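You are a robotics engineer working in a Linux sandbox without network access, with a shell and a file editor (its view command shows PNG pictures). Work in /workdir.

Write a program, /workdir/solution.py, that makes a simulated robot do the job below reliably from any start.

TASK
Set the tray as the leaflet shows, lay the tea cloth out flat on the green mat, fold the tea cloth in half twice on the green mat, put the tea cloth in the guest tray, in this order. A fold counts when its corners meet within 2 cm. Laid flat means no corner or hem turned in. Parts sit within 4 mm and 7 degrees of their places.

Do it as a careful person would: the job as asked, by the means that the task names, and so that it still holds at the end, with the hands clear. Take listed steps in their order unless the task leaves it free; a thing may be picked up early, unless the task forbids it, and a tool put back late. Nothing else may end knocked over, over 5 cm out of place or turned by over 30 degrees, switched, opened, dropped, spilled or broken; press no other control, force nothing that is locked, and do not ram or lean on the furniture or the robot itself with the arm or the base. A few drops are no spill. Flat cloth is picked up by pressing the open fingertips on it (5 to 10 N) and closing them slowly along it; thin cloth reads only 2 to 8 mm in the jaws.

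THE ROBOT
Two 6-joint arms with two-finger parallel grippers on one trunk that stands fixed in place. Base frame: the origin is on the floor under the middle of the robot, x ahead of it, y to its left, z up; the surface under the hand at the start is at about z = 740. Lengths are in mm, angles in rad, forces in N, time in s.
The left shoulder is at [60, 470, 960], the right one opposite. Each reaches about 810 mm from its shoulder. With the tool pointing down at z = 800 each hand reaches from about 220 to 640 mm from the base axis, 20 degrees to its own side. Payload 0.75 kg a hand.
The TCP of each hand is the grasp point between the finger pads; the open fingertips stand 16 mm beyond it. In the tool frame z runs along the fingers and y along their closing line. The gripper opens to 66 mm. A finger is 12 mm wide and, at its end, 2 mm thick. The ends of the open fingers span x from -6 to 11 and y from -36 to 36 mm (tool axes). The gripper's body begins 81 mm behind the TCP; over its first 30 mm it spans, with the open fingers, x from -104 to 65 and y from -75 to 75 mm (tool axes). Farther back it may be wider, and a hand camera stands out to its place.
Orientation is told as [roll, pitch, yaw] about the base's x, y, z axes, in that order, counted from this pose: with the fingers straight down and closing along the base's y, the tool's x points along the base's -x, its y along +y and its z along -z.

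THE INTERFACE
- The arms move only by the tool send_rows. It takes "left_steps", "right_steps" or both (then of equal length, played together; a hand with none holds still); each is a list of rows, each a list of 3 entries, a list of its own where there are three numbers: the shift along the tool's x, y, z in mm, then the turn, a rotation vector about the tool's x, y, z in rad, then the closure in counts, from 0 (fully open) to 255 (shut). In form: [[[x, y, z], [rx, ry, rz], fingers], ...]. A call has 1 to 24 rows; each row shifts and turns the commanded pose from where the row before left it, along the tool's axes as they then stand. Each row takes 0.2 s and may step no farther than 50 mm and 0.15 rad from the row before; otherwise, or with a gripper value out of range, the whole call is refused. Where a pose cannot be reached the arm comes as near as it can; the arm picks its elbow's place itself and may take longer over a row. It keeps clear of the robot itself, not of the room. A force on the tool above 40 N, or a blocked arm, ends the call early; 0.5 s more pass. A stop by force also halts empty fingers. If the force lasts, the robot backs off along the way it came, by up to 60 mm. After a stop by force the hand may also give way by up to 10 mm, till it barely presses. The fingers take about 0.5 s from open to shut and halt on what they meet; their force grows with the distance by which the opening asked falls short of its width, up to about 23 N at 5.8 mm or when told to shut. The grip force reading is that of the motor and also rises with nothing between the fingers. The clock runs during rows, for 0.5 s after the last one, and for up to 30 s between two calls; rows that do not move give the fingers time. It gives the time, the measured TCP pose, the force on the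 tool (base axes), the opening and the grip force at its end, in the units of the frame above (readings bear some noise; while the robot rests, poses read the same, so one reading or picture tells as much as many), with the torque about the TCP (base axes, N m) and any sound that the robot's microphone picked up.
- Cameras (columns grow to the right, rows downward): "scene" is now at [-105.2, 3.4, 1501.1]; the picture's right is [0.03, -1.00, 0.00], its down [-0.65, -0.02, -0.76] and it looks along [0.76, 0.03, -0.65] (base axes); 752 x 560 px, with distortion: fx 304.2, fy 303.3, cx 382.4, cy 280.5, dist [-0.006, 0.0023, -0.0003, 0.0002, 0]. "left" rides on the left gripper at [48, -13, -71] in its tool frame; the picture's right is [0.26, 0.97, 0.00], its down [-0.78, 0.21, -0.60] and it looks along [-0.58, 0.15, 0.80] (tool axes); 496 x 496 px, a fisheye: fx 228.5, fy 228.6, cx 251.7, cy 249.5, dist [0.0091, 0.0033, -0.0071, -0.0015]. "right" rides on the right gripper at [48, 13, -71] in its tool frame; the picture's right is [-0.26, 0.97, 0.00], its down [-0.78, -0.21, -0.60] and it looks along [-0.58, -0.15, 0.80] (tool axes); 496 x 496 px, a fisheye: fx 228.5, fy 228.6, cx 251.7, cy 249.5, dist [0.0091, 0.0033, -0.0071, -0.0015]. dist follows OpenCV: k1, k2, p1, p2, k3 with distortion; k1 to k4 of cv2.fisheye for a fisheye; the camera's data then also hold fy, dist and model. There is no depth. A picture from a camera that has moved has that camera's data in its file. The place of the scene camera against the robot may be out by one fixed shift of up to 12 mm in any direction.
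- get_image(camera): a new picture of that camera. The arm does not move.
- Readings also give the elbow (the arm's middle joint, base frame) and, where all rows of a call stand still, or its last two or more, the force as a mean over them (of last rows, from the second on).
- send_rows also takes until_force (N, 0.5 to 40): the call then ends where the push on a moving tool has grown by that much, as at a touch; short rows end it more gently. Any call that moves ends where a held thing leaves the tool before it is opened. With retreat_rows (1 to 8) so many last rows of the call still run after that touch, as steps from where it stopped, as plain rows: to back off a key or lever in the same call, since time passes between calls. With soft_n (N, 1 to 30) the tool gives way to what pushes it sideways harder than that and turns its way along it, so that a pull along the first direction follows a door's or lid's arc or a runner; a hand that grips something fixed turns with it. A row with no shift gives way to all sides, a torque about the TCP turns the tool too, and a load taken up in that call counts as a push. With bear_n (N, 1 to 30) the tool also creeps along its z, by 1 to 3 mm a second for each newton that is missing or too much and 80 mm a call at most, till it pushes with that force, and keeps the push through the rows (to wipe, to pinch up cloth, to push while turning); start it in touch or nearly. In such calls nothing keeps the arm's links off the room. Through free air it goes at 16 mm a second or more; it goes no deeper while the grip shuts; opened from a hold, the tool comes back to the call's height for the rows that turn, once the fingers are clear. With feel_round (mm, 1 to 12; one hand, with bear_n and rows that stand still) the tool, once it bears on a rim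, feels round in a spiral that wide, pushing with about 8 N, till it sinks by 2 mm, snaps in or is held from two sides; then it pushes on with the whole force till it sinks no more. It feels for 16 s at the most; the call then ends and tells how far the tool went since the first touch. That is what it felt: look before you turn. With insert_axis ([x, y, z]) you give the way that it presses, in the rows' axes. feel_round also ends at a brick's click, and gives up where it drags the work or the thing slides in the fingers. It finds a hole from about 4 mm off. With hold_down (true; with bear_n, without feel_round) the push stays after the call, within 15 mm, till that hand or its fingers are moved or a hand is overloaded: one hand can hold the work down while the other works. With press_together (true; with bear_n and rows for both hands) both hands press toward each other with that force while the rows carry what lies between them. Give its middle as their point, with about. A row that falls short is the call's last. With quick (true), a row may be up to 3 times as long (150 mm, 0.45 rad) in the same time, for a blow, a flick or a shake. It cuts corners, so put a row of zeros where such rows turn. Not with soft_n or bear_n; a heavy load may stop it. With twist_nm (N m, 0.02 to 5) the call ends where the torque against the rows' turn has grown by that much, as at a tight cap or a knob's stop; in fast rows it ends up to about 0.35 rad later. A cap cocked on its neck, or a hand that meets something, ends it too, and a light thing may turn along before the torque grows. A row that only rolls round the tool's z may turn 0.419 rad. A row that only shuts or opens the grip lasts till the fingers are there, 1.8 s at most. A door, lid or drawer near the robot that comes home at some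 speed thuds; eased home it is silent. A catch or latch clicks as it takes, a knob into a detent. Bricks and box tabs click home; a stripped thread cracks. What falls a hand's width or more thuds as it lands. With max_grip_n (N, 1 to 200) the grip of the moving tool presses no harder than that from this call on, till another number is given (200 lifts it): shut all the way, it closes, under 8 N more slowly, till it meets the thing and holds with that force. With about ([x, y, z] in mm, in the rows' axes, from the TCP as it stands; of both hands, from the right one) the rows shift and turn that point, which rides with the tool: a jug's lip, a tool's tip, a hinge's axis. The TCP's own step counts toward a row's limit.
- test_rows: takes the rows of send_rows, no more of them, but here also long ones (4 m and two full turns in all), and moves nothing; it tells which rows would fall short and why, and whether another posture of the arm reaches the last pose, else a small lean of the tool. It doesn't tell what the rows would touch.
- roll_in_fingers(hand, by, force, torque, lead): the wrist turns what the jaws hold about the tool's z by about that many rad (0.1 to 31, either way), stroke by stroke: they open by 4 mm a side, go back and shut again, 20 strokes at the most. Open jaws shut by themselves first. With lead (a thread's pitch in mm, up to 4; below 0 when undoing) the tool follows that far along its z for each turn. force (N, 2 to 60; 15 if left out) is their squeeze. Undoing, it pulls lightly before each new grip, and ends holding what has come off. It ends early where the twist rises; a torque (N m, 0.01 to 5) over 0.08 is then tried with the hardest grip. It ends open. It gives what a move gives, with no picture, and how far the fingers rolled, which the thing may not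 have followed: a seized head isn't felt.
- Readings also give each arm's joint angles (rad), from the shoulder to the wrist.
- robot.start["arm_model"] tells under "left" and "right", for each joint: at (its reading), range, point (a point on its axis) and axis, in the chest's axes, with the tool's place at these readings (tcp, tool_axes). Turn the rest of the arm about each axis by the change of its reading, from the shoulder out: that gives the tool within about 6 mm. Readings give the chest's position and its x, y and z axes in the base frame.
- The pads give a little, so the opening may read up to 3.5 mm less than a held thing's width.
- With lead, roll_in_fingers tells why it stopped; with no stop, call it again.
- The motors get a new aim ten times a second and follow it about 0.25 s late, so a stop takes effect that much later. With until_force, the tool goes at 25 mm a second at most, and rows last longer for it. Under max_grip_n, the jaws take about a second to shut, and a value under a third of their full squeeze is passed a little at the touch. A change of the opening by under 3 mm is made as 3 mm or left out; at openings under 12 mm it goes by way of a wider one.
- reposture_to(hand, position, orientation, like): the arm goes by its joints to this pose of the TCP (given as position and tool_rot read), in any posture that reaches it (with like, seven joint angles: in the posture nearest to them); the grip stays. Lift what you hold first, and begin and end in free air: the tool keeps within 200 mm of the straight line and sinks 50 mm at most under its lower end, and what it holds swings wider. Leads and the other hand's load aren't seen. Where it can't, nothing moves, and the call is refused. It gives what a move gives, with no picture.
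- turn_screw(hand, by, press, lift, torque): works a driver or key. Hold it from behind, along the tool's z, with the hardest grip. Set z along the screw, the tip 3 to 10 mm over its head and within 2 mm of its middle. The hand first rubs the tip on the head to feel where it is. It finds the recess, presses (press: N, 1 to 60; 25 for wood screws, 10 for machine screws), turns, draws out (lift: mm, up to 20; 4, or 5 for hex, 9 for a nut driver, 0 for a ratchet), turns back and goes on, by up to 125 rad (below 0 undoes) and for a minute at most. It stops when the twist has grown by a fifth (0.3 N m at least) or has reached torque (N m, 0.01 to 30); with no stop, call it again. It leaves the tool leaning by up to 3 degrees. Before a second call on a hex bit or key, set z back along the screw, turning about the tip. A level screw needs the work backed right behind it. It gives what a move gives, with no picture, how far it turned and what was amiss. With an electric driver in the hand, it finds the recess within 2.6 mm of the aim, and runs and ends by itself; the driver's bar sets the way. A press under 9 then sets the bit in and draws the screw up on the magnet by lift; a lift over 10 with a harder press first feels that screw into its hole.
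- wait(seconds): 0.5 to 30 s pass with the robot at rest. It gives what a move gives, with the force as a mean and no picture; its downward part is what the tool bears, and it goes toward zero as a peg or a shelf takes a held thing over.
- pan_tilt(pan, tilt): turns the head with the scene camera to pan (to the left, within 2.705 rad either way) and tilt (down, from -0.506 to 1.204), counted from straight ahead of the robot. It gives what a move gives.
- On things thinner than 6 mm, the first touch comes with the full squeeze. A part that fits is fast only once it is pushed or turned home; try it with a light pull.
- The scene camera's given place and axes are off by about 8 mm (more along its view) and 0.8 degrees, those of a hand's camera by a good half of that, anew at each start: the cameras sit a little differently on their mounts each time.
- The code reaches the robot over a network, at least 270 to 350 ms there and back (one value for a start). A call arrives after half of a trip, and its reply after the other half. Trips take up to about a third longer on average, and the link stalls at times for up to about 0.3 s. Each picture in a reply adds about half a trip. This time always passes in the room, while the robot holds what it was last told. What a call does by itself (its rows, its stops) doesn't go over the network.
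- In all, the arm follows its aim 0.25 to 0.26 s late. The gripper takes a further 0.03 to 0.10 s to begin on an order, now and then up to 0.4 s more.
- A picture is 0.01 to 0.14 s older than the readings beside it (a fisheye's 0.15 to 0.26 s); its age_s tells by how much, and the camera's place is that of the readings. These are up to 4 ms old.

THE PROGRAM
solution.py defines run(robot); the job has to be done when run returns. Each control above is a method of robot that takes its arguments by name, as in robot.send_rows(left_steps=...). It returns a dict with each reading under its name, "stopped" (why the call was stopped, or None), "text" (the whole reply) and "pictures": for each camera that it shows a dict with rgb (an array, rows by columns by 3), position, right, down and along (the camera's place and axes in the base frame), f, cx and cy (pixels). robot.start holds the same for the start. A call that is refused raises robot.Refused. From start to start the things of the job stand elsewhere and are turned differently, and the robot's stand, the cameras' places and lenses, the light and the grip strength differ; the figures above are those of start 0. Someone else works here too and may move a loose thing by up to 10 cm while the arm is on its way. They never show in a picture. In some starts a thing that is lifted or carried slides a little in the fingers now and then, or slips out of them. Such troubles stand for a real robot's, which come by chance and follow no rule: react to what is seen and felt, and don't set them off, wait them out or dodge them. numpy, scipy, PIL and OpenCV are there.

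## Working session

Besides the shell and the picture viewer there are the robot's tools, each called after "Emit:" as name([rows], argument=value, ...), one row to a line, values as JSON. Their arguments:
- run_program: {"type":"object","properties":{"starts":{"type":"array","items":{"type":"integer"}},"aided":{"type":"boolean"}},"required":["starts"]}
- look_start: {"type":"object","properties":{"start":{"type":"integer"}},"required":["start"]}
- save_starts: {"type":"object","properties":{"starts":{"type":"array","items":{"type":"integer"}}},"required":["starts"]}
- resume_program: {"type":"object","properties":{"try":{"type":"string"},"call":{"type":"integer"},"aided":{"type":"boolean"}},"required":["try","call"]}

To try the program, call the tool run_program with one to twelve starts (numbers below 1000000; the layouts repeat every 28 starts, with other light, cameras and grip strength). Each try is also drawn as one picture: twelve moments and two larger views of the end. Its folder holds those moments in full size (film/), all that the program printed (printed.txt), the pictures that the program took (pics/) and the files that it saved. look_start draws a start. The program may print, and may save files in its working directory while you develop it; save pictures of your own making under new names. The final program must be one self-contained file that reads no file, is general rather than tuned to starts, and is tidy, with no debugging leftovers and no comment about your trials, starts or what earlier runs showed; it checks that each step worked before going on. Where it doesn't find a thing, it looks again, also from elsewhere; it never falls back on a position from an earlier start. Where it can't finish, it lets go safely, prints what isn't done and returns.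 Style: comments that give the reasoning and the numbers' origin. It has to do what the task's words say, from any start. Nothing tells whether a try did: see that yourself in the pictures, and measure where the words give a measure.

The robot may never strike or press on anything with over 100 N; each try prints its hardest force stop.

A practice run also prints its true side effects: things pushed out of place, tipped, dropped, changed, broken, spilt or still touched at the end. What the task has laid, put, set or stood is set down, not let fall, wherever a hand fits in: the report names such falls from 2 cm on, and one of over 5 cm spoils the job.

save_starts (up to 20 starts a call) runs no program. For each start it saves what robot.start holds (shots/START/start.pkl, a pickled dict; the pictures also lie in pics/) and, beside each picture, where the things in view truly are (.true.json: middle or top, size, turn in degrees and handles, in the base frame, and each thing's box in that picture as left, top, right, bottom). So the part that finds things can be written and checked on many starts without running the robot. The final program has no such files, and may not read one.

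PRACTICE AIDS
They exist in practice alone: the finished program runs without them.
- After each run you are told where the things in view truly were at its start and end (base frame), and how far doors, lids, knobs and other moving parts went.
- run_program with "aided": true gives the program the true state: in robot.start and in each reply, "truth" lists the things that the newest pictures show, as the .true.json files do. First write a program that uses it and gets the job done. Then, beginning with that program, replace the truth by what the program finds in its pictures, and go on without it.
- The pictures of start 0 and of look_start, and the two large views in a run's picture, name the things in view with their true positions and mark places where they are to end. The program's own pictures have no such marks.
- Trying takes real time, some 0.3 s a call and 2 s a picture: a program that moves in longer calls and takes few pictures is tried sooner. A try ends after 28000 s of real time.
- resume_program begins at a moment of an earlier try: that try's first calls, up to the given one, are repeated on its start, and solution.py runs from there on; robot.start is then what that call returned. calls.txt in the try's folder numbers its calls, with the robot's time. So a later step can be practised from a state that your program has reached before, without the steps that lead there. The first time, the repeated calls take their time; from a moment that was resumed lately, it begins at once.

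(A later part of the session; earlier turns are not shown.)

```bash
cd /workdir && cat src/60_seeing_parts.py src/65_setting.py
```

```text
# ------------------------------------------------------ seeing the tray's parts
# All four parts are round and 56 mm wide. A part's spot is the middle of its underside.

PART_WIDTH = 56.0
ALL_ROUND = np.arange(12) * np.pi / 6       # bearings, counted from the line of sight
NEAR_SIDE = np.pi + np.array([-0.7, -0.35, 0.0, 0.35, 0.7])
FAR_SIDE = np.linspace(-1.6, 1.6, 7)


def greenness(colours):
    return chroma(colours)[0]


def redness(colours):
    return -chroma(colours)[0]


def darkness(colours):
    return -np.log(colours.sum(-1) + 9)


def is_grey(colours):
    a, b = chroma(colours)
    return (abs(a + 0.05) < 0.11) & (a + b > -0.39) & (b < 0) & (colours[..., 0] > 35)


def is_teal(colours):
    a, b = chroma(colours)
    return (a > 0.15) & (a + b > -0.15) & (b < -0.1) & (colours[..., 1] > 45)


def is_red(colours):
    return (redness(colours) > 0.56) & (colours[..., 0] > 25)


# Each of these rates from 0 to 1 how much spots look like one part. see(radius, height, bearings)
# gives the colours round them.

def like_bowl(see):
    return is_red(see(19, 30)).mean(-1) - is_red(see(37, 30, FAR_SIDE)).mean(-1)


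def like_mug(see):
    inside, beyond = see(16, 74), see(35, 74, FAR_SIDE)
    stands_out = abs(np.log((beyond + 3) / (inside.mean(-2, keepdims=True) + 3))).max(-1) > 0.2
    wall = (greenness(see(28, 62, NEAR_SIDE)) > 0.06).mean(-1)
    shaded = is_grey(inside) & (inside[..., 1] < 105)       # the leaflet is as grey, but lighter
    return shaded.mean(-1) * wall * stands_out.mean(-1) * (1 - like_infuser(see))


def like_infuser(see):
    hole, flange = see(12, 49), see(24, 49)
    contrast = darkness(hole).mean(-1, keepdims=True) - darkness(flange)
    return is_pale(hole, -0.36).mean(-1) * (np.clip(contrast / 0.35, 0, 1) * is_grey(flange)).mean(-1) ** 2


def like_lid(see):
    return is_teal(see(18, 12)).mean(-1) - is_teal(see(37, 12)).mean(-1)


class Part:
    """height: of the whole. rim, radius: the height and size of its clearest circle, across which
    `shade` falls outward; wall: how far that shade goes on down its outside. tips, width: where
    the fingertips hold it, and how wide it is there."""

    def __init__(self, name, like, height, rim, radius, shade, wall, tips, width):
        self.name, self.like, self.height = name, like, height
        self.rim, self.radius, self.shade, self.wall = rim, radius, shade, wall
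        self.tips, self.width, self.span = tips, width, min(width + 24, FULL_OPEN)

    def find(self, view, spots):
        """The one of these spots at which the picture shows this part, or None."""
        sight = bearing(spots - view.position)

        def see(radius, height, bearings=ALL_ROUND):
            return view.colours(spots[:, None] + at(radius * heading(sight[:, None] + bearings), height))

        rating = self.like(see)
        if not len(spots) or rating.max() < 0.6:
            return None
        near = (norm(spots - spots[rating.argmax()]) < 20) & (rating > 0.85 * rating.max())
        return spots[near].mean(0)

    def measure(self, view, spot, rise=1.0, lean=0.02):
        """The spot made exact by the rim in a close picture, and how far the part leans; None if no
        such rim is there. rise and lean say how far it may be from standing upright at the height given."""
        outward = heading(np.arange(72) * np.pi / 36)

        def falls(rim, steps):
            """How much the shade falls outward at so many mm from the rim; nil where a finger hides it."""
            rim = rim - self.wall * UP * (((view.position - rim)[..., :2] * outward).sum(-1, keepdims=True) > 0)
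            outer, inner = (view.colours(rim + at((steps + s) * outward, 0.0)) for s in (1.0, -1.0))
            return (self.shade(inner) - self.shade(outer)) * (outer.max(-1) > 30)

        ring = spot + at(self.radius * outward, self.rim)
        shifts = at(np.mgrid[-15:16:1.5, -15:16:1.5].reshape(2, -1).T, 0.0)
        # x, y, z and the two slopes of the rim, and how far each may be from what was given.
        fit = np.r_[shifts[np.clip(falls(ring + shifts[:, None], 0.0), -0.1, 0.2).sum(1).argmax()], 0, 0]
        spread = np.array([50, 50, rise, lean, lean])
        for reach in (3.5, 3.0, 2.0, 2.0):
            rim = ring + fit[:3] + self.radius * (outward @ fit[3:])[:, None] * UP
            steps = np.arange(-reach, reach + 0.1, 0.25)
            fall = falls(rim, steps[:, None, None])
            weight = np.clip(fall - 0.6 * fall.max(0), 0, None) + 1e-9
            miss = steps @ weight / weight.sum(0)
            # A rim that is higher shows farther from the camera on this level.
            slant = ((rim - view.position)[:, :2] * outward).sum(1) / (view.position[2] - rim[:, 2])
            levers = np.c_[outward, slant, self.radius * slant[:, None] * outward] * spread
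            change = np.zeros(5)
            for _ in range(6):
                left = miss - levers @ change
                # Neighbouring points share their errors, so each counts for little.
                weight = (fall.max(0) > 0.06) / (1 + (left / 0.5) ** 2) / 3
                change = np.linalg.solve(levers.T * weight @ levers + np.eye(5), levers.T * weight @ miss - fit / spread)
            fit += change * spread
        self.inliers = ((abs(left) < 0.7) & (weight > 0)).sum()
        return (spot + fit[:3], norm(fit[3:])) if self.inliers > 30 else None


BOWL = Part("drip bowl", like_bowl, 30.0, 30.0, 25.0, darkness, 0.0, 15.0, 56.0)
MUG = Part("tea mug", like_mug, 74.0, 74.0, 25.5, redness, 0.0, 50.0, 56.0)
INFUSER = Part("tea infuser", like_infuser, 49.0, 49.0, 19.5, darkness, 0.0, 39.0, 56.0)
LID = Part("mug lid", like_lid, 28.0, 12.0, 28.0, greenness, 6.0, 14.5, 16.0)
PARTS = (BOWL, MUG, INFUSER, LID)       # in the leaflet's order


# -------------------------------------------------------- setting the tray
# The parts stand on the left and the tray on the right, and neither hand reaches both. So the
# left hand sets each part on the mat, and the right hand takes it from there.

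# In the tray's axes, as the hand cameras show them. Each leaves its part 1.3 mm of play.
RECESS = {BOWL: np.array([100.0, 48.5]), MUG: np.array([100.0, -48.5])}
RECESS_DEPTH = 6.0          # down to the tray's floor
# What a part goes into, and how deep.
RESTS_IN = {INFUSER: (MUG, 40.0), LID: (INFUSER, 6.0)}
TWISTS = (0.0, 0.3, -0.3, 0.6, -0.6, 0.9, -0.9, 1.25, -1.25, 1.6, -1.6)
NUDGES = np.concatenate([np.zeros((1, 2)), 1.7 * heading(np.arange(6) * np.pi / 3),
                         3.2 * heading(np.arange(10) * np.pi / 5)])


class Setting:

    def __init__(self, arms, room):
        self.arms, self.room = arms, room
        self.mat, self.tray = arms.calibration.value["mat"], arms.calibration.value["tray"]
        self.spots = {}         # where each part was last seen
        self.done = []          # the parts that sit in their places
        self.in_vain = []       # spots that looked like a part from afar only
        self.way_back = []      # the poses by which a held part has come

    # ---- finding them

    def note(self, part, spot):
        self.spots[part] = spot
        self.room.put(part.name, at(spot, 0.0), (PART_WIDTH + 2,) * 2, spot[2] + part.height, PART_WIDTH / 2)

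    def forget(self, part):
        self.spots.pop(part, None)
        self.room.things.pop(part.name, None)

    def look_round(self, view, centre, size):
        """Note the loose parts that a picture shows in that area. Returns them."""
        spots = Plan(view, centre, size, TABLE, 4.0).grid.reshape(-1, 2)
        spots = spots[self.room.beside("leaflet", spots) > 20]
        for spot in self.in_vain + [self.spots[part] for part in self.done]:
            spots = spots[norm(spots - spot[:2]) > 25]
        spots = at(spots, np.where(self.room.beside("tray", spots) < 0, TRAY_FLOOR, TABLE))
        found = {part: part.find(view, spots) for part in PARTS if part not in self.done}
        found = {part: spot for part, spot in found.items() if spot is not None}
        for part, spot in found.items():
            self.note(part, spot)
        return found

    def follow_tray(self, view):
        """The parts that sit in the tray have moved with it."""
        before = self.tray.copy()
        self.arms.calibration.follow_tray(view)
        self.room.put("tray", self.tray, TRAY_SIZE, TRAY_TOP)
        for part in self.done:
            self.note(part, at(world(self.tray, local(before, self.spots[part])), self.spots[part][2]))

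    def survey(self, wanted):
        self.arms.park()
        scene = self.arms.look("scene")
        self.follow_tray(scene)
        self.room.find_leaflet(scene, self.mat)
        self.room.find_basket(scene, self.tray)
        if wanted in self.look_round(scene, (530, 0), (620, 1300)):
            return
        # Something may hide it from the head, so the hands look from above.
        for hand, x, y in (("left", 450, 250), ("left", 480, 450), ("left", 420, 50), ("right", 420, -120), ("right", 480, -380)):
            pose = self.arms.reaching(hand, np.array([x, y, 920.0]), 0.0, 0.3)
            if pose and self.room.clearance(pose, FULL_OPEN) > 20:
                self.arms.move({hand: pose}, opening=FULL_OPEN)
                self.arms.grip([hand], [FULL_OPEN])
                found = self.look_round(self.arms.look(hand), (x + 80, y), (500, 400))
                self.arms.park([hand])
                if wanted in found:
                    return
        self.forget(wanted)
        raise Trouble("the %s was not found standing upright" % wanted.name)

    # ---- planning

    def holding(self, hand, part, spot, tilt, margin, skip=()):
        """A pose in which the hand holds a part at that spot, or None. The tilt is about the
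        closing line, so the pads stay parallel to the part's wall."""
        for twist in TWISTS:
            axes = tool_axes(bearing(spot - SHOULDER[hand]) + twist, tilt)
            pose = spot + (part.tips + 8) * UP + 8 * axes[:, 2], axes
            if self.arms.reaches(hand, pose) and self.arms.joints(hand, (pose[0] + 45 * UP, axes)) is not None \
                    and self.room.clearance(pose, part.span, [part.name, *skip]) > margin:
                return pose
        return None

    def plan(self, hand, part, goal, skip=()):
        """The poses at which to take a part and to set it at goal, equally tilted; or None."""
        for margin in (12, 6, 2):
            for tilt in np.arange(0, 0.9, 0.04):
                there = self.holding(hand, part, goal, tilt, margin, skip)
                here = there and self.holding(hand, part, self.spots[part], tilt, margin, ["tray"])
                if here:
                    return here, there
        return None

    def relay_spot(self, part):
        """A free spot on the mat that both hands reach, as far to the left as the right one does upright."""
        spots = at(np.mgrid[340:500:20, -200:40:20].reshape(2, -1).T, TABLE)
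        for spot in sorted(spots, key=lambda spot: norm(spot[:2] - [400, -30])):
            if (abs(local(self.mat, spot)) < MAT_SIZE / 2 - 30).all() and self.room.distance(spot, [part.name]) > 75:
                return spot
        raise Trouble("there is no room on the mat for the %s" % part.name)

    def route(self, hand, part, start, end):
        """Poses between two that keep a held part as low as the things on the way allow:
        if it slips, it lands on its foot."""
        foot = (self.spots[part] + at(PART_WIDTH / 2 * heading(ALL_ROUND), 0.0) - start[0]) @ start[1]
        points = np.concatenate([hand_points(part.width), foot])
        line = (end[0] - start[0])[:2]
        routes = []
        for share, aside in [(0.5, 0)] + [(s, a) for s in (0.15, 0.4, 0.7) for a in (-150, -100, -50, 50, 100, 150)]:
            corners = np.array([start[0][:2], start[0][:2] + share * line + aside * left_of(unit(line)), end[0][:2]])
            run = np.r_[0, np.cumsum(norm(np.diff(corners, axis=0)))]
            steps = np.linspace(0, run[-1], 2 + int(run[-1] / 22))
            poses = [(at([np.interp(step, run, c) for c in corners.T], start[0][2] + 10),
                      about_z(step / (run[-1] + 1e-9) * wrap(yaw_of(end[1]) - yaw_of(start[1]))) @ start[1]) for step in steps]
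            lifts = np.array([self.room.lift(point + points @ axes.T, [part.name]) for point, axes in poses])
            lifts = np.max([lifts, np.r_[lifts[1:], 0], np.r_[0, lifts[:-1]]], 0)
            path = [self.arms.swung(hand, point + lift * UP, axes, most=0.25) for (point, axes), lift in zip(poses, lifts)]
            if all(path):
                routes.append((run[-1] + lifts.sum() / 2 + 2 * lifts.max(), path))
        if not routes:
            raise Trouble("there is no way for the %s" % part.name)
        return min(routes, key=lambda route: route[0])[1]

    # ---- moving them

    def hover(self, hand, pose, top):
        """Look down from just above a pose, at something whose top is so high."""
        arms, (point, axes) = self.arms, pose
        poses = [arms.swung(hand, at(point, z), axes) for z in (max(top + 30, 880.0), top + 30)]
        if norm((arms.pose(hand)[0] - point)[:2]) < 20:
            poses = poses[1:]
        elif arms.pose(hand)[0][2] < 870:
            poses.insert(0, arms.swung(hand, at(arms.pose(hand)[0], 880.0), arms.pose(hand)[1]))
        if not poses[-1]:
            raise Trouble("the %s hand can't reach %s" % (hand, point.round()))
        arms.move({hand: [pose for pose in poses if pose]}, opening=FULL_OPEN)
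        arms.grip([hand], [FULL_OPEN])
        return arms.look(hand)

    def take(self, hand, part, goal, skip=()):
        """Grip a part so that it can be set at goal. Returns the pose for that."""
        arms = self.arms
        for _ in range(3):
            poses = self.plan(hand, part, goal, skip)
            if poses is None:
                raise Trouble("the %s is out of reach" % part.name)
            believed = self.spots[part]
            view = self.hover(hand, poses[0], believed[2] + part.height)
            found = part.measure(view, believed)
            if found:
                break
            # It may have been moved meanwhile.
            if part not in self.look_round(view, believed, (300, 300)):
                raise Trouble("the %s is not where it was" % part.name)
        else:
            self.in_vain.append(believed)
            raise Trouble("the %s's rim is not to be seen" % part.name)
        spot = found[0]
        self.note(part, spot)
        point, axes = arms.swung(hand, poses[0][0] + spot - believed, poses[0][1], most=0.1) or poses[0]
        # First a little way only: a fingertip that meets the rim then presses lightly.
        over = spot[2] + part.height
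        arms.move({hand: (at(point, over + 5), axes)}, 14, opening=part.span)
        arms.centre({hand: point})
        arms.move({hand: (at(point, max(over - 6, point[2])), axes)}, SLOW)
        if arms.pose(hand)[0][2] > over - 1.5:
            raise Trouble("a finger has met the %s's rim" % part.name)
        if over - 7 > point[2]:
            arms.move({hand: (point, axes)}, SLOW)
        self.way_back = [(point, axes)]
        arms.grip([hand], [part.width + 2, 0])
        self.check_grip(hand, part)
        return poses[1]

    def check_grip(self, hand, part):
        if not -7 < self.arms.opening[hand] - part.width < 3:
            raise Trouble("the %s is not in the %s hand" % (part.name, hand))

    def in_hand(self, hand, part, held):
        """A part's spot in the tool's axes as the hand camera shows it; None if it doesn't."""
        self.arms.grip([hand], [0])
        point, axes = self.arms.pose(hand)
        found = part.measure(self.arms.look(hand), point + axes @ held, rise=6.0)
        return found and (found[0] - point) @ axes

    def carry(self, hand, part, end):
        """Bring a part just gripped over the pose `end`. Returns its spot in the tool's axes."""
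        point, axes = start = self.arms.pose(hand)
        held = (self.spots[part] - point) @ axes * [1, 0, 1]    # the jaws have centred it
        before = self.in_hand(hand, part, held)
        path = self.route(hand, part, start, end)
        self.way_back += path
        self.arms.move({hand: path[0]}, SLOW)
        self.check_grip(hand, part)
        self.arms.move({hand: path[1:]}, STEADY)
        self.check_grip(hand, part)
        # It may have slid in the fingers. So close, the rim is measured with a bias; the change has none.
        after = self.in_hand(hand, part, held)
        if before is not None and after is not None and norm(after - before) > 1.5:
            held += (after - before) * [1, 0, 1]
        return held

    def release(self, hand, part, spot):
        """Open, and rise till the hand camera has the part in view."""
        self.arms.grip([hand], [part.span])
        self.way_back = []
        self.note(part, spot)
        point, axes = self.arms.pose(hand)
        self.arms.shift([hand], lambda axes: [(spot[2] + part.height + rise - point[2]) * UP for rise in (5, 30)], 12)

    def relay(self, hand, part):
        spot = self.relay_spot(part)
        _, axes = end = self.take(hand, part, spot)
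        held = self.carry(hand, part, end)
        self.arms.move({hand: (spot - axes @ held - 1.5 * UP, axes)}, 5, free=False)
        self.release(hand, part, spot)

    def seat_of(self, part):
        """The spot at which a part belongs, how deep it sinks in there, and the things under it."""
        if part in RECESS:
            return at(world(self.tray, RECESS[part]), TRAY_FLOOR), RECESS_DEPTH, ["tray"]
        below, depth = RESTS_IN[part]
        return self.spots[below] + (below.height - depth) * UP, depth, ["tray", MUG.name, INFUSER.name]

    def sits(self, part, view):
        """Whether a picture shows a part in its place. Left on a recess's edge, it is 3 mm too
        high at least, and leans by 9 degrees."""
        self.follow_tray(view)
        goal = self.seat_of(part)[0]
        found = part.measure(view, goal, rise=6.0, lean=0.2)
        if found and norm((found[0] - goal)[:2]) < 3.5 and found[0][2] - goal[2] < 2 and found[1] < 0.08:
            self.note(part, at(found[0], goal[2]))
            return True
        return False

    def seat(self, part, pose):
        """Set a part in its place, where the hand will have that pose. Returns whether it sits."""
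        arms, hand = self.arms, "right"
        goal, depth, below = self.seat_of(part)
        self.follow_tray(self.hover(hand, pose, max(goal[2] + depth, TRAY_TOP + 30)))
        goal = self.seat_of(part)[0]
        _, axes = end = self.take(hand, part, goal, below)
        held = self.carry(hand, part, end)

        def lower(xy, height, **options):
            """Take the part's underside to that height over its seat. Returns how far it stays above that."""
            arms.move({hand: (at(xy, goal[2] + height) - axes @ held, axes)}, 4, **options)
            point, turned = arms.pose(hand)
            return (point + turned @ held)[2] - goal[2] - height

        # Sliding it in under load would shift the tray, so it is lifted between the tries.
        for nudge in NUDGES[:TRIES]:
            xy = goal[:2] + nudge
            if nudge.any():
                lower(xy, depth + 8)
            lower(xy, depth + 2.5)
            arms.centre({hand: xy}, held, 0.4)
            if lower(xy, depth - 6, free=False) < 3:
                break
            self.check_grip(hand, part)
        else:
            raise Trouble("the %s would not go into its place" % part.name)
        if depth > 8:
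            lower(xy, 0.0, free=False)
        self.release(hand, part, goal)
        arms.grip([hand], [FULL_OPEN])
        return self.sits(part, arms.look(hand))

    def recover(self, trouble):
        """Take a part that is still held back the way it came, and free the hands."""
        print("trying again:", trouble)
        arms = self.arms
        for hand in HANDS:
            if self.way_back and arms.closure[hand] == 255 and arms.opening[hand] > 8:
                here = np.argmin([norm((point - arms.pose(hand)[0])[:2]) for point, _ in self.way_back[::-1]])
                with suppress(Trouble):
                    arms.move({hand: self.way_back[::-1][here:]}, 12, free=False)
            with suppress(Trouble):
                arms.grip([hand], [FULL_OPEN])
                if arms.pose(hand)[0][2] < 860:
                    arms.shift([hand], lambda axes: [60 * UP], 12)
        self.way_back = []

    def step(self, part):
        """Look, and bring a part one step nearer to its place. Returns whether it sits there."""
        self.survey(part)
        goal, _, below = self.seat_of(part)
        poses = self.plan("right", part, goal, below)
        if poses and part in RECESS and self.room.beside("tray", self.spots[part]) < 0:
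            self.relay("right", part)       # it may lean there, and would keep that in the fingers
        elif poses:
            return self.seat(part, poses[1])
        else:
            # If others stand in its way, the nearest of them goes to the mat first.
            loose = sorted((p for p in self.spots if p not in self.done), key=lambda p: norm(self.spots[p] - self.spots[part]))
            self.relay("left", next((p for p in loose if self.plan("left", p, self.relay_spot(p))), part))
        return False

    def set_tray(self):
        for part in PARTS:
            for _ in range(9):
                try:
                    if self.step(part):
                        self.done.append(part)
                        break
                except Trouble as trouble:
                    self.recover(trouble)
            else:
                raise Trouble("the %s is not in its place" % part.name)


TRIES = 17
```

```bash
cd /workdir && cat src/10_geometry.py src/20_pictures.py; cat dry.py
```

```text
import re
from contextlib import suppress
from itertools import product

import cv2
import numpy as np
from scipy.optimize import least_squares
from scipy.spatial.transform import Rotation

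HANDS = ("left", "right")
SIDE = {"left": 1.0, "right": -1.0}
UP = np.array([0.0, 0.0, 1.0])
TABLE = 740.0                       # top of the table and of the mat


class Trouble(Exception):
    """A step could not be done; the text says which."""


class Crowded(Trouble):
    def __init__(self):
        super().__init__("the hands would touch each other")


# ---------------------------------------------------------------- geometry

def unit(v):
    v = np.asarray(v, float)
    return v / (np.linalg.norm(v, axis=-1, keepdims=True) + 1e-12)


def norm(v):
    return np.linalg.norm(v, axis=-1)


def at(xy, z):
    """The point(s) xy at height z."""
    xy = np.asarray(xy, float)[..., :2]
    return np.concatenate([xy, np.broadcast_to(np.asarray(z, float), xy.shape[:-1])[..., None]], -1)


def heading(angle):
    return np.stack([np.cos(angle), np.sin(angle)], -1)


def bearing(v):
    return np.arctan2(v[..., 1], v[..., 0])


def wrap(angle, period=2 * np.pi):
    return (angle + period / 2) % period - period / 2


def turn(vector):
    return cv2.Rodrigues(np.asarray(vector, float))[0]


def turn_of(matrix):
    return Rotation.from_matrix(matrix).as_rotvec()


def about_z(a):
    c, s = np.cos(a), np.sin(a)
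    return np.array([[c, -s, 0], [s, c, 0], [0, 0, 1.0]])


def about_y(a):
    c, s = np.cos(a), np.sin(a)
    return np.array([[c, 0, s], [0, 1.0, 0], [-s, 0, c]])


def tool_axes(yaw, tilt=0.0, toward=None):
    """Tool axes: fingers down, the hand camera looking along yaw, then the fingers
    swung by tilt toward the bearing `toward` (yaw itself if left out)."""
    toward = yaw if toward is None else toward
    swing = turn(tilt * np.array([np.sin(toward), -np.cos(toward), 0.0]))
    return swing @ about_z(yaw) @ np.diag([-1.0, 1.0, -1.0])


def yaw_of(axes):
    return bearing(axes[:, 1]) - np.pi / 2


def left_of(v):
    return np.stack([-v[..., 1], v[..., 0]], -1)


def rectangle(place, size):
    """Corners, counter-clockwise from the near right, of a rectangle at (x, y, yaw)."""
    signs = np.array([[-1, -1], [1, -1], [1, 1], [-1, 1]]) * np.asarray(size) / 2
    return place[:2] + signs @ about_z(place[2])[:2, :2].T


def local(place, points):
    """Points in the axes of a thing at (x, y, yaw)."""
    return (np.asarray(points, float)[..., :2] - place[:2]) @ about_z(place[2])[:2, :2]


def world(place, points):
    return np.asarray(points, float) @ about_z(place[2])[:2, :2].T + place[:2]


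# -------------------------------------------------------------- kinematics
# Lengths are those of robot.start["arm_model"] with all joints at zero. The
# reading's third joint is fixed and left out; the left arm's roll joints count
# the other way round.

SHOULDER = {"left": np.array([60.0, 470.0, 960.0]), "right": np.array([60.0, -470.0, 960.0])}
JOINT_SIGN = {"left": np.array([-1.0, 1, 1, -1, 1, -1]), "right": np.ones(6)}
UPPER_ARM = np.array([59.6, 0.0, 300.0])
FOREARM = 300.0
HAND = 199.7
# The joints' ranges less a margin; the elbow and the wrist also stay clear of straight.
JOINT_LOW = np.array([-2.9, -1.7, 0.47, -2.9, 0.2, -2.9])
JOINT_HIGH = np.array([2.9, 1.17, 3.0, 2.9, 2.1, 2.9])


def forward(hand, q):
    """TCP, tool axes, elbow and wrist at joint angles q."""
    upper = about_z(q[0]) @ about_y(q[1])
    fore = upper @ about_y(q[2])
    axes = fore @ about_z(q[3]) @ about_y(q[4]) @ about_z(q[5])
    elbow = SHOULDER[hand] + upper @ UPPER_ARM
    wrist = elbow + FOREARM * fore[:, 2]
    return wrist + HAND * axes[:, 2], axes, elbow, wrist


def inverse(hand, position, axes):
    """Elbow-up joint angles for a pose, or None beyond the arm's length."""
    w = position - HAND * axes[:, 2] - SHOULDER[hand]
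    a, kink = norm(UPPER_ARM), np.arctan2(UPPER_ARM[0], UPPER_ARM[2])
    cosine = (w @ w - a * a - FOREARM ** 2) / (2 * a * FOREARM)
    if abs(cosine) > 1:
        return None
    bend = np.arccos(cosine)
    q0 = np.arctan2(w[1], w[0])
    q1 = (np.arctan2(norm(w[:2]), w[2]) - kink
          - np.arctan2(FOREARM * np.sin(bend), a + FOREARM * cosine))
    q2 = bend + kink
    m = (about_z(q0) @ about_y(q1 + q2)).T @ axes
    return np.array([q0, q1, q2, np.arctan2(m[1, 2], m[0, 2]),
                     np.arccos(np.clip(m[2, 2], -1, 1)), np.arctan2(m[2, 1], -m[2, 0])])


def camera_mount(hand):
    """Nominal place and axes (right, down, along) of a hand camera in its tool frame."""
    s = SIDE[hand]
    along = unit([-0.5767, 0.1528 * s, 0.8025])
    right = np.array([0.256 * s, 0.9667, 0.0])
    right = unit(right - along * (right @ along))
    return np.array([48.0, -12.7 * s, -70.7]), np.stack([right, np.cross(along, right), along], 1)


MOUNT = {hand: camera_mount(hand) for hand in HANDS}


# ---------------------------------------------------------------- pictures

def sample(image, pixels):
    """Image values at any array of (column, row) positions; zero outside."""
    pixels = np.asarray(pixels, np.float32)
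    flat = pixels.reshape(-1, 2)
    padded = np.concatenate([flat, np.zeros((-len(flat) % 500 or 500, 2), np.float32)]).reshape(-1, 500, 2)
    values = cv2.remap(image, padded[..., 0], padded[..., 1], cv2.INTER_LINEAR)
    return values.reshape(-1, *image.shape[2:])[:len(flat)].reshape(*pixels.shape[:-1], *image.shape[2:])


class View:
    """A picture with its lens. position and axes begin as the robot gives them and
    are then replaced by the calibrated ones."""

    def __init__(self, name, shot):
        self.name = name
        self.image = cv2.GaussianBlur(np.asarray(shot["rgb"], np.float32), (0, 0), 0.7)
        self.position = self.given_position = np.array(shot["position"], float)
        axes = np.stack([shot["right"], shot["down"], shot["along"]], 1)
        self.axes = self.given_axes = turn(turn_of(axes))
        self.centre = np.array([shot["cx"], shot["cy"]])
        self.focal = np.array([shot["f"], shot.get("fy", shot["f"])])
        self.fisheye = shot.get("model") == "fisheye"
        self.k = np.array(shot.get("dist", np.zeros(5)), float)
        if name in HANDS:
            shift, mount = MOUNT[name]
            tool = self.axes @ mount.T
            self.joints = inverse(name, self.position - tool @ shift, tool)

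    def _stretch(self, t):
        """Radial factor of the lens at angle (fisheye) or tangent t."""
        k, t2 = self.k, t * t
        if self.fisheye:
            return 1 + t2 * (k[0] + t2 * (k[1] + t2 * (k[2] + t2 * k[3])))
        return 1 + t2 * (k[0] + t2 * (k[1] + t2 * k[4]))

    def project(self, points):
        p = (np.asarray(points, float) - self.position) @ self.axes
        r = norm(p[..., :2]) + 1e-9
        t = np.minimum(np.arctan2(r, p[..., 2]), 1.4)
        t = t if self.fisheye else np.minimum(np.tan(t), 2.5)
        return self.centre + self.focal * p[..., :2] * (t * self._stretch(t) / r)[..., None]

    def rays(self, pixels):
        """Unit rays through pixels, in the camera's axes."""
        p = (np.asarray(pixels, float) - self.centre) / self.focal
        r = norm(p) + 1e-9
        t = r
        for _ in range(5):
            t = r / self._stretch(t)
        t = t if self.fisheye else np.arctan(t)
        return at(p * (np.sin(t) / r)[..., None], np.cos(t))

    def on_plane(self, pixels, z):
        rays = self.rays(pixels) @ self.axes.T
        return self.position + rays * ((z - self.position[2]) / np.minimum(rays[..., 2], -1e-3))[..., None]

    def colours(self, points):
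        return sample(self.image, self.project(points))


class Plan:
    """A view redrawn from straight above on the level plane z; rows run along x."""

    def __init__(self, view, centre, size, z, scale):
        self.scale = scale
        self.origin = np.asarray(centre, float)[:2] - np.asarray(size) / 2
        rows, columns = (np.broadcast_to(size, 2) / scale).astype(int)
        self.grid = self.origin + scale * np.moveaxis(np.mgrid[:rows, :columns], 0, -1)
        self.image = view.colours(at(self.grid, z))

    def blobs(self, mask, least_area):
        """Outlines (mm) of the mask's patches of at least that many mm2, largest first."""
        found = cv2.findContours(mask.astype(np.uint8), cv2.RETR_EXTERNAL, cv2.CHAIN_APPROX_NONE)[0]
        found = [c for c in found if cv2.contourArea(c) * self.scale ** 2 >= least_area]
        found.sort(key=cv2.contourArea, reverse=True)
        return [self.origin + self.scale * c[:, 0, ::-1] for c in found]


def area(outline):
    return cv2.contourArea(np.asarray(outline, np.float32))


def opened(mask, size):
    kernel = cv2.getStructuringElement(cv2.MORPH_ELLIPSE, (size, size))
    return cv2.morphologyEx(mask.astype(np.uint8), cv2.MORPH_OPEN, kernel) > 0


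def closed(mask, size):
    kernel = cv2.getStructuringElement(cv2.MORPH_ELLIPSE, (size, size))
    return cv2.morphologyEx(mask.astype(np.uint8), cv2.MORPH_CLOSE, kernel) > 0


# Surfaces are told apart by a = log(G/R) and b = log(B/G), which shadows and exposure
# leave alone. Their usual (a, b): mat (0.17, -0.40), table (-0.11, -0.30), wood (-0.40,
# -0.70), cloth (0.15, 0.30). The limits lie between these and allow for colour casts.

MAT_COLOUR = np.array([89.0, 106.0, 70.0])      # each camera's gains make the mat look so


def chroma(image):
    logs = np.log(image + 3.0)
    return logs[..., 1] - logs[..., 0], logs[..., 2] - logs[..., 1]


def is_mat(image):
    a, b = chroma(image)
    return (a > 0.06) & (a < 0.3) & (b < -0.22) & (image[..., 1] > 30)


def is_table(image):
    a, b = chroma(image)
    return (a < -0.02) & (a > -0.21) & (b < -0.15) & (b > -0.46) & (image[..., 0] > 70)


def is_wood(image):
    a, b = chroma(image)
    return (a < -0.24) & (b < -0.42) & (image[..., 0] > 45)


def is_blue(image):
    return (chroma(image)[1] > 0.06) & (image[..., 2] > image[..., 0] + 7)


def is_pale(image, limit=-0.25):
    """Less yellow than table, mat and wood: paper, china, the cloth's stripes and sheen."""
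    return (chroma(image)[1] > limit) & (image.max(-1) > 45)


def is_bamboo(image):
    a, b = chroma(image)
    return (a < -0.1) & (a > -0.6) & (b < -0.52) & (image[..., 0] > 45)


def is_finger(image):
    return image.max(-1) < 42


def is_lit(image):
    return image.max(-1) > 60


def border(image, inside, outside, gap=4):
    """Sub-pixel points where one kind of surface gives way to another, with outward normals."""
    found = cv2.findContours(opened(inside(image), 3).astype(np.uint8), cv2.RETR_LIST, cv2.CHAIN_APPROX_NONE)[0]
    found = [c[:, 0].astype(float) for c in found if len(c) > 60]
    if not found:
        return np.zeros((0, 2)), np.zeros((0, 2))
    points = np.concatenate([c[::2] for c in found])
    along = np.concatenate([(np.roll(c, -4, 0) - np.roll(c, 4, 0))[::2] for c in found])
    normals = unit(along[:, ::-1] * [-1, 1])
    steps = np.arange(-gap, gap + 1.01, 0.5)
    cuts = sample(image, points[:, None] + steps[:, None] * normals[:, None])
    clean = inside(cuts[:, :2]).all(1) & outside(cuts[:, -2:]).all(1)
    points, normals, cuts = points[clean], normals[clean], cuts[clean]
    change = cuts[:, -1] - cuts[:, 0]
    share = np.einsum("nsk,nk->ns", cuts - cuts[:, :1], change) / (change ** 2).sum(1)[:, None]
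    offsets = steps[-1] - 0.5 * (np.clip(share, 0, 1).sum(1) - 0.5)
    return points + offsets[:, None] * normals, normals

"dry run: fake robot that goes where it is told"
from t21 import *
import time
BASKETS=eval(open('exp/common2.py').read().split('BASKETS=')[1])
import json
def layout(n):
    f=glob.glob(f'shots/{n}/**/*scene.true.json',recursive=True)[0]; T=json.load(open(f)); T=T if isinstance(T,list) else T.get('things',T)
    return {t['name']:t for t in T}
def make(n,base=('085_start14/',113)):
    a,room=arms_at(*base); T=layout(n); m=np.array(T['green mat']['top'][:2],float)
    a.calibration.value=dict(a.calibration.value); a.calibration.value['mat']=np.r_[m,0.]; tr=np.r_[m+[-5,-330],0.]; a.calibration.value['tray']=tr
    room=S.Room(); room.put('tray',tr,S.TRAY_SIZE,S.TRAY_TOP)
    room.put('mug',np.r_[S.world(tr,[103,-50]),0],(60,60),860.,30.); room.put('bowl',np.r_[S.world(tr,[103,50]),0],(60,60),780.,30.)
    room.put('leaflet',(690+90,m[1],0),(180,432),1010.)
    if 'bamboo basket' in T:
        b=T['bamboo basket']; room.put('basket',np.r_[b['centre'][:2] if 'centre' in b else b['middle'][:2],np.radians(b.get('turn_deg',b.get('turn',-90))+90)],(185,205),770.,25.)
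    a.calls=0
    def send(aims,**o):
        a.calls+=1
        for h,s in aims.items():
            a.aim[h],a.closure[h]=s[-1]; q=a.aim[h]; a.q[h]=q+S.sag(h,q); a.opening[h]=3.3 if a.closure[h]==255 else 66*(1-a.closure[h]/255); a.force[h]=np.array([0,0,8.])
        return False
    a._send=send
    return S.Cloth(a,room)
class Fake(S.Shape):
    def _judge(s,c): c.striped=0
def fake(place,size): return Fake(None,np.linspace(S.rectangle(place,size),np.roll(S.rectangle(place,size),-1,0),80,endpoint=False).transpose(1,0,2).reshape(-1,2),742.)
if __name__=='__main__':
  for n in range(28):
    J=make(n); a=J.arms; low,high=J.free_width(); o=[]
    place=np.array([max(335.,J.mat[0]-165)+68,np.clip(45.0,*sorted([min(low+162,(low+high)/2),max(high-162,(low+high)/2)])),0.]); goal=J.turned_place()
    try:
        a.park(); c=a.calls; J.turn_strip(place,goal); o.append(('turn',np.round([a.pose(h)[0][:2] for h in S.HANDS]).tolist())); a.park()
        a.look=lambda cam:None; S.Shape.seen=classmethod(lambda *x,**k:fake(goal,S.STRIP)); J.see_foot=lambda g:g
        J.second_fold(goal); o.append('fold2'); a.park()
    except S.Trouble as t:
        import traceback; o.append((str(t),[f.name+':%d'%f.lineno for f in traceback.extract_tb(t.__traceback__)[1:]]))
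    print(n,J.mat[:2],(low,high),place,goal,o)
```

```bash
cd /workdir && cat b.sh devhead.py exp/common2.py exp/e62.py exp/e64.py
```

```text
#!/bin/bash
# b.sh eNN 'PARAMS' snaps...
e=$1; p=$2; shift 2; cat exp/common2.py exp/$e.py > /tmp/e.py; ./go.sh /tmp/e.py "$p" "$@" 2>&1 | tail -3; python3 -m pyflakes solution.py 2>/dev/null | grep -i undefined

# ---- dev harness
import pickle as _pk, sys as _sys, time as _time, traceback as _tb, base64 as _b64
np.set_printoptions(precision=1,suppress=True,linewidth=220)
LOG=[]; _OUT=[]
def P(*a):
    _OUT.append('[%d] '%(len(LOG)-1+OFFSET[0])+' '.join(('%.2f'%x if isinstance(x,float) else str(x)) for x in a))
OFFSET=[0]
class Rec:
    def __init__(s,robot): s._r=robot; s.start=robot.start; s.Refused=robot.Refused; LOG.append(('start',None,robot.start))
    def __getattr__(s,n):
        def f(**k):
            r=getattr(s._r,n)(**k); LOG.append((n,k,r))
            if r.get('stopped'): P('STOP',r['stopped'][:110])
            for l in r['text'].split('\n'):
                if 'reach' in l or 'sound' in l or 'short' in l: P('TEXT',l[:160])
            return r
        return f
def truth(name,arms=None):
    for n,k,r in LOG[::-1]:
        for t in r.get('truth') or []:
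            if t['name']==name: return t
def tomine(arms,p):
    m=np.array(truth('green mat')['top'],float); p=np.array(p,float)
    return at(world(arms.calibration.value['mat'],p[...,:2]-m[:2]),p[...,2])
SNAP={}
def snap(arms,**extra):
    d={k:v for k,v in arms.__dict__.items() if k not in('robot','reply','calibration')}
    SNAP[len(LOG)-1+OFFSET[0]]=_pk.dumps((d,arms.calibration.value,dict(extra,gain=arms.calibration.gain))); P('SNAP')
def restore(robot,blob):
    d,v,extra=_pk.loads(_b64.b64decode(blob)); a=Arms.__new__(Arms); a.__dict__.update(d); a.robot=robot
    a.calibration=Calibration(v['mat'],v['tray']); a.calibration.value=v; a.calibration.gain=extra.get('gain',{}); return a,extra
def harness(f):
    def go(robot):
        t=_time.time()
        try: f(Rec(robot))
        except Exception: P(_tb.format_exc())
        finally:
            P('real',_time.time()-t); open('out.txt','w').write('\n'.join(_OUT)+'\n'); _pk.dump(LOG,open('log.pkl','wb')); _pk.dump(SNAP,open('snap.pkl','wb'))
    return go
def cl(A,tag=''):
    A.look('scene'); t=truth('tea cloth'); P('CLOTH',tag,np.array(t['own_corners']).astype(int).tolist(),t['lies_open'],t['top_z'],{k:v for k,v in t.items() if k not in('name','centre','corners','top_z','own_corners','lies_open')}); return tomine(A,t['own_corners'])
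def err(A,h,pose,tag=''): p,R=A.pose(h); P(tag,h,'err',p-pose[0],np.degrees(turn_of(R@pose[1].T)),'F',A.force[h],'w',A.opening[h],A.reply[h+'_grasp_force'],A.reply['time'])

def resume(robot):
    "the snapshot whose left joints are those of robot.start"
    st=robot.start
    if 'left_position' not in st: st=robot.wait(seconds=0.5); OFFSET[1:]=[1]
    a=Arms.__new__(Arms); a.q={}; a.opening={}; a.force={}; a._read(st)
    k=min(BLOBS,key=lambda k:abs(np.array(BLOBS[k][1])-a.q['left']).max()); OFFSET[0]=BLOBS[k][0]; P('RESUME',k)
    A,extra=restore(robot,BLOBS[k][2]); A._read(st); return A,extra
def sides_of(c): c=np.array(c,float)[:,:2]; return norm(c-np.roll(c,-1,0)).round().astype(int).tolist()
def gaps():
    c=np.array(truth('tea cloth')['own_corners'],float); d=[norm(c[i,:2]-c[j,:2]) for i,j in ((0,1),(3,2),(0,3),(1,2),(0,2),(1,3))]
    return np.round(d).astype(int).tolist()
def traced(name):
    def f(self,*a,**k):
        P('>',name,*[x for x in a if isinstance(x,(bool,str,Trouble,np.bool_))],*[{h:c.tip.round().tolist() for h,c in x.items()} for x in a if isinstance(x,dict) and isinstance(list(x.values())[0],Corner)])
        self.last=name; return getattr(Cloth,name)(self,*a,**k)
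    return f
class Dev(Cloth):
    last='in'
    def survey(J):
        s=Cloth.survey(J); t=truth('tea cloth'); LOG[-1][1]['survey']=J.last[:6]; c=s.square()
        P('SURVEY',J.last,'t',int(J.arms.reply['time']),'area %.2f'%(s.area/9e4),'lack %.1f'%J.lack_of(s,c) if c else 'box %d %d'%tuple(s.size),t['lies_open'],t['top_z'],np.array(t['own_corners']).astype(int).tolist(),gaps()); snap(J.arms,things=J.room.things)
        if J.arms.reply['time']>globals().get('LIMIT',1e9): raise TimeoutError
        return s
    def bear_down(J,poses,force):
        r=Cloth.bear_down(J,poses,force); A=J.arms
        if J.last[:6] in('first_','second','into_t','out_of'):
            P('press',*[(h[0],'x %.1f y %.1f z %.1f roll %.1f tilt %.0f F %.0f up %.0f'%(*((A.pose(h)[0]-p)@R)[:2],(A.pose(h)[0]-p)[2],np.degrees(A.pose(h)[1][2,1]),np.degrees(np.arccos(-R[2,2])),A.force[h][2],r[h])) for h,(p,R) in poses.items()])
        return r
    def pinch(J,poses,opening,*a,**k):
        if J.last[:6]=='first_':
            C=tomine(J.arms,truth('tea cloth')['own_corners']); P('aim off',[round(float((C[np.argsort(norm(C-p))[:2]].mean(0)-p)@R[:,1]),1) for p,R in poses.values()])
        r=Cloth.pinch(J,poses,opening,*a,**k); P('pinched',[J.arms.opening[h] for h in poses]); return r
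    def strip(J,shape):
        J.measured=None; r=Cloth.strip(J,shape); P('strip',r,J.measured); return r
    def packet(J,shape,yaw):
        J.measured=None; r=Cloth.packet(J,shape,yaw); P('packet',r,J.measured); return r
    def pinch_edges(J,poses,inward,th):
        A=J.arms; C=tomine(A,truth('tea cloth')['own_corners']); P('edge aim',[(h[0],((C[np.argsort(norm(C-p))[:2]]-p)@R)[:,:2].round().tolist()) for h,(p,R) in poses.items()])
        r=Cloth.pinch_edges(J,poses,inward,th); C=st(A,'pinched'); h=list(poses)[0]; p,R=A.pose(h); k=np.argsort(norm(C-p))[:2]; P('in hand',((C[k]-p)@R).round().tolist())
        for h in poses: A.look(h); LOG[-1][1]['survey']='edge'
        return r
    def see_foot(J,goal):
        r=Cloth.see_foot(J,goal); LOG[-1][1]['survey']='foot'; C=tomine(J.arms,truth('tea cloth')['own_corners']); P('foot goal',goal,'seen',r,'%.2f'%r[2],'true',C.round().astype(int).tolist(),gaps()[:4]); return r
    def stroke(J,lines):
        last=J.last; J.last='stroke'; r=Cloth.stroke(J,lines)
        if r: P('> stroke',{h:(np.round(p[0]).tolist(),np.round(p[-1]-p[0]).tolist()) for h,p in lines.items()})
        return r
    def slip_off(J,hands):
        if J.last[:6]!='first_': st(J.arms,'down')
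        Cloth.slip_off(J,hands)
for n in ('recover','out_of_basket','draw_out','hang_and_lay','turn_strip','first_fold','second_fold','into_tray'): setattr(Dev,n,traced(n))
def job(A,extra={}):
    room=Room(); room.put('tray',A.calibration.value['tray'],TRAY_SIZE,TRAY_TOP); room.things.update(extra.get('things',{})); return Dev(A,room)
print=P
def st(A,tag,pics=False):
    A.look('scene'); LOG[-1][1]['survey']=tag; t=truth('tea cloth'); c=tomine(A,t['own_corners']); ps=[A.pose(h)[0] for h in HANDS]
    P(tag,'tips',np.round(ps).astype(int).tolist(),'w',[A.opening[h] for h in HANDS],'C',c.round().astype(int).tolist(),gaps()[:4],t['top_z'])
    if pics: A.look('left'); A.look('right')
    return c
def tc(A,tag,pics=()):
    A.look('scene'); LOG[-1][1]['survey']=tag; t=truth('tea cloth'); C=tomine(A,t['own_corners'])
    P(tag,[A.pose(h)[0].round().astype(int).tolist() for h in HANDS],[A.opening[h] for h in HANDS],C.round().astype(int).tolist(),gaps()[:4],t['top_z'])
    for h in pics: A.look(h)
    return C
def scoop_axes(yaw,tilt):
    "fingers swung toward yaw, closing in that plane; camera on the right of yaw... "
    return tool_axes(yaw-np.pi/2,tilt,yaw)
def scoop_pose(xy,z,yaw,tilt,w):
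    R=scoop_axes(yaw,tilt); up=R[:,1]*np.sign(R[2,1]); return at(xy,z)+up*w/2,R
def tp(A,name):
    t=truth(name); c=tomine(A,t['centre']); c[2]=t['foot_top_z'][0]; return c,t['tilt'],t['foot_top_z'][1]
def ptraced(name):
    def f(self,*a,**k):
        P('>',name,'t',int(self.arms.reply['time']),*[x.name if isinstance(x,Part) else x for x in a if isinstance(x,(str,Part,Trouble))])
        if self.arms.reply['time']>globals().get('LIMIT',1e9): raise TimeoutError
        return getattr(Setting,name)(self,*a,**k)
    return f
_measure=Part.measure
def measure(part,view,spot,rise=1.0,lean=0.02):
    r=_measure(part,view,spot,rise,lean); LOG[-1][1]['survey']=part.name; LOG[-1][1]['guess']=spot; LOG[-1][1]['mode']=(rise,lean); c,tilt,top=tp(ARMS[0],part.name); c[2]=(c[2]+top-part.height)/2
    P('measure',part.name,(rise,lean),'true',c,'tilt',tilt,'guess',spot-c,'seen',r and (r[0]-c,round(np.degrees(r[1]))),part.inliers)
    if FALLBACK and norm(c-spot)<20 and (r is None or (norm(r[0]-c)>(5 if rise>1 else 4) or lean>.1)): return c,np.radians(tilt)
    return r
FALLBACK=True
Part.measure=measure; ARMS=[]
class DevS(Setting):
    def survey(J,part):
        Setting.survey(J,part); P('survey',{p.name:((s-tp(J.arms,p.name)[0]).round().tolist(),tp(J.arms,p.name)[1]) for p,s in J.spots.items()}); snap(J.arms,things=J.room.things,spots={p.name:s for p,s in J.spots.items()},done=[p.name for p in J.done])
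    def check_grip(J,hand,part):
        A=J.arms; A.look(hand); p,R=A.pose(hand); c,tilt,top=tp(A,part.name); P('grip',hand,A.opening[hand],'tilt %.2f'%np.arccos(-R[2,2]),'in hand',(c-p)@R,'part',c,tilt); Setting.check_grip(J,hand,part)
    def release(J,hand,part,spot):
        A=J.arms; A.look(hand); c,tilt,top=tp(A,part.name); P('release',hand,'F',A.force[hand],'off',c-spot,tilt,top); Setting.release(J,hand,part,spot)
for n in ('recover','relay','seat','take','carry'): setattr(DevS,n,ptraced(n))
def setting(A,extra={}):
    ARMS[:]=[A]; room=Room(); room.put('tray',A.calibration.value['tray'],TRAY_SIZE,TRAY_TOP); room.things.update(extra.get('things',{})); J=DevS(A,room); byname={p.name:p for p in PARTS}
    J.spots={byname[n]:s for n,s in extra.get('spots',{}).items()}; J.done=[byname[n] for n in extra.get('done',[])]; return J
def layout(robot):
    c=[t for t in robot.start['truth'] if t['name']=='bamboo basket']
    return min(BASKETS,key=lambda k:norm(np.array(BASKETS[k])-c[0]['centre'][:2])) if c else 7
BASKETS={0:(418,321),1:(386,236),2:(368,294),3:(369,230),4:(385,255),5:(374,207),6:(383,272),8:(382,160),9:(378,328),10:(401,279),11:(394,220),12:(373,202),13:(379,234),14:(394,307),15:(348,253),16:(390,286),17:(387,272),18:(399,380),19:(368,185),20:(394,311),21:(380,235),22:(363,362),23:(356,79),24:(383,172),25:(348,158),26:(367,235),27:(422,222)}

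@harness
def run(robot):
    lay=layout(robot); A=Arms(robot); calibrate(A); P('layout',lay,'t',A.reply['time'])
    if lay in (0,3,10,11,15,23):
        J=setting(A); J.set_tray(); A.park(); A.look('scene')
        P('DONE',A.reply['time'],{p.name:((tp(A,p.name)[0]-J.seat_of(p)[0]).round(1).tolist(),tp(A,p.name)[1]) for p in PARTS}); return
    J=job(A); t=A.calibration.value['tray']
    J.room.put('mug',np.r_[world(t,[103,-50]),0],(60,60),860.,30.); J.room.put('bowl',np.r_[world(t,[103,50]),0],(60,60),780.,30.)
    J.fold_and_stow(); P('DONE',gaps(),local(J.tray,J.survey().place)-COMPARTMENT)

@harness
def run(robot):
    A,extra=resume(robot); J=job(A,extra); s=J.survey(); place=J.strip(s)
    for _ in range(3):
        goal=J.turned_place(); P('goal',goal)
        if norm(rectangle(place,STRIP)-rectangle(goal,STRIP)).max()<30: break
        J.turn_strip(place,goal); place=J.strip(J.survey())
    J.second_fold(place); J.survey()
```

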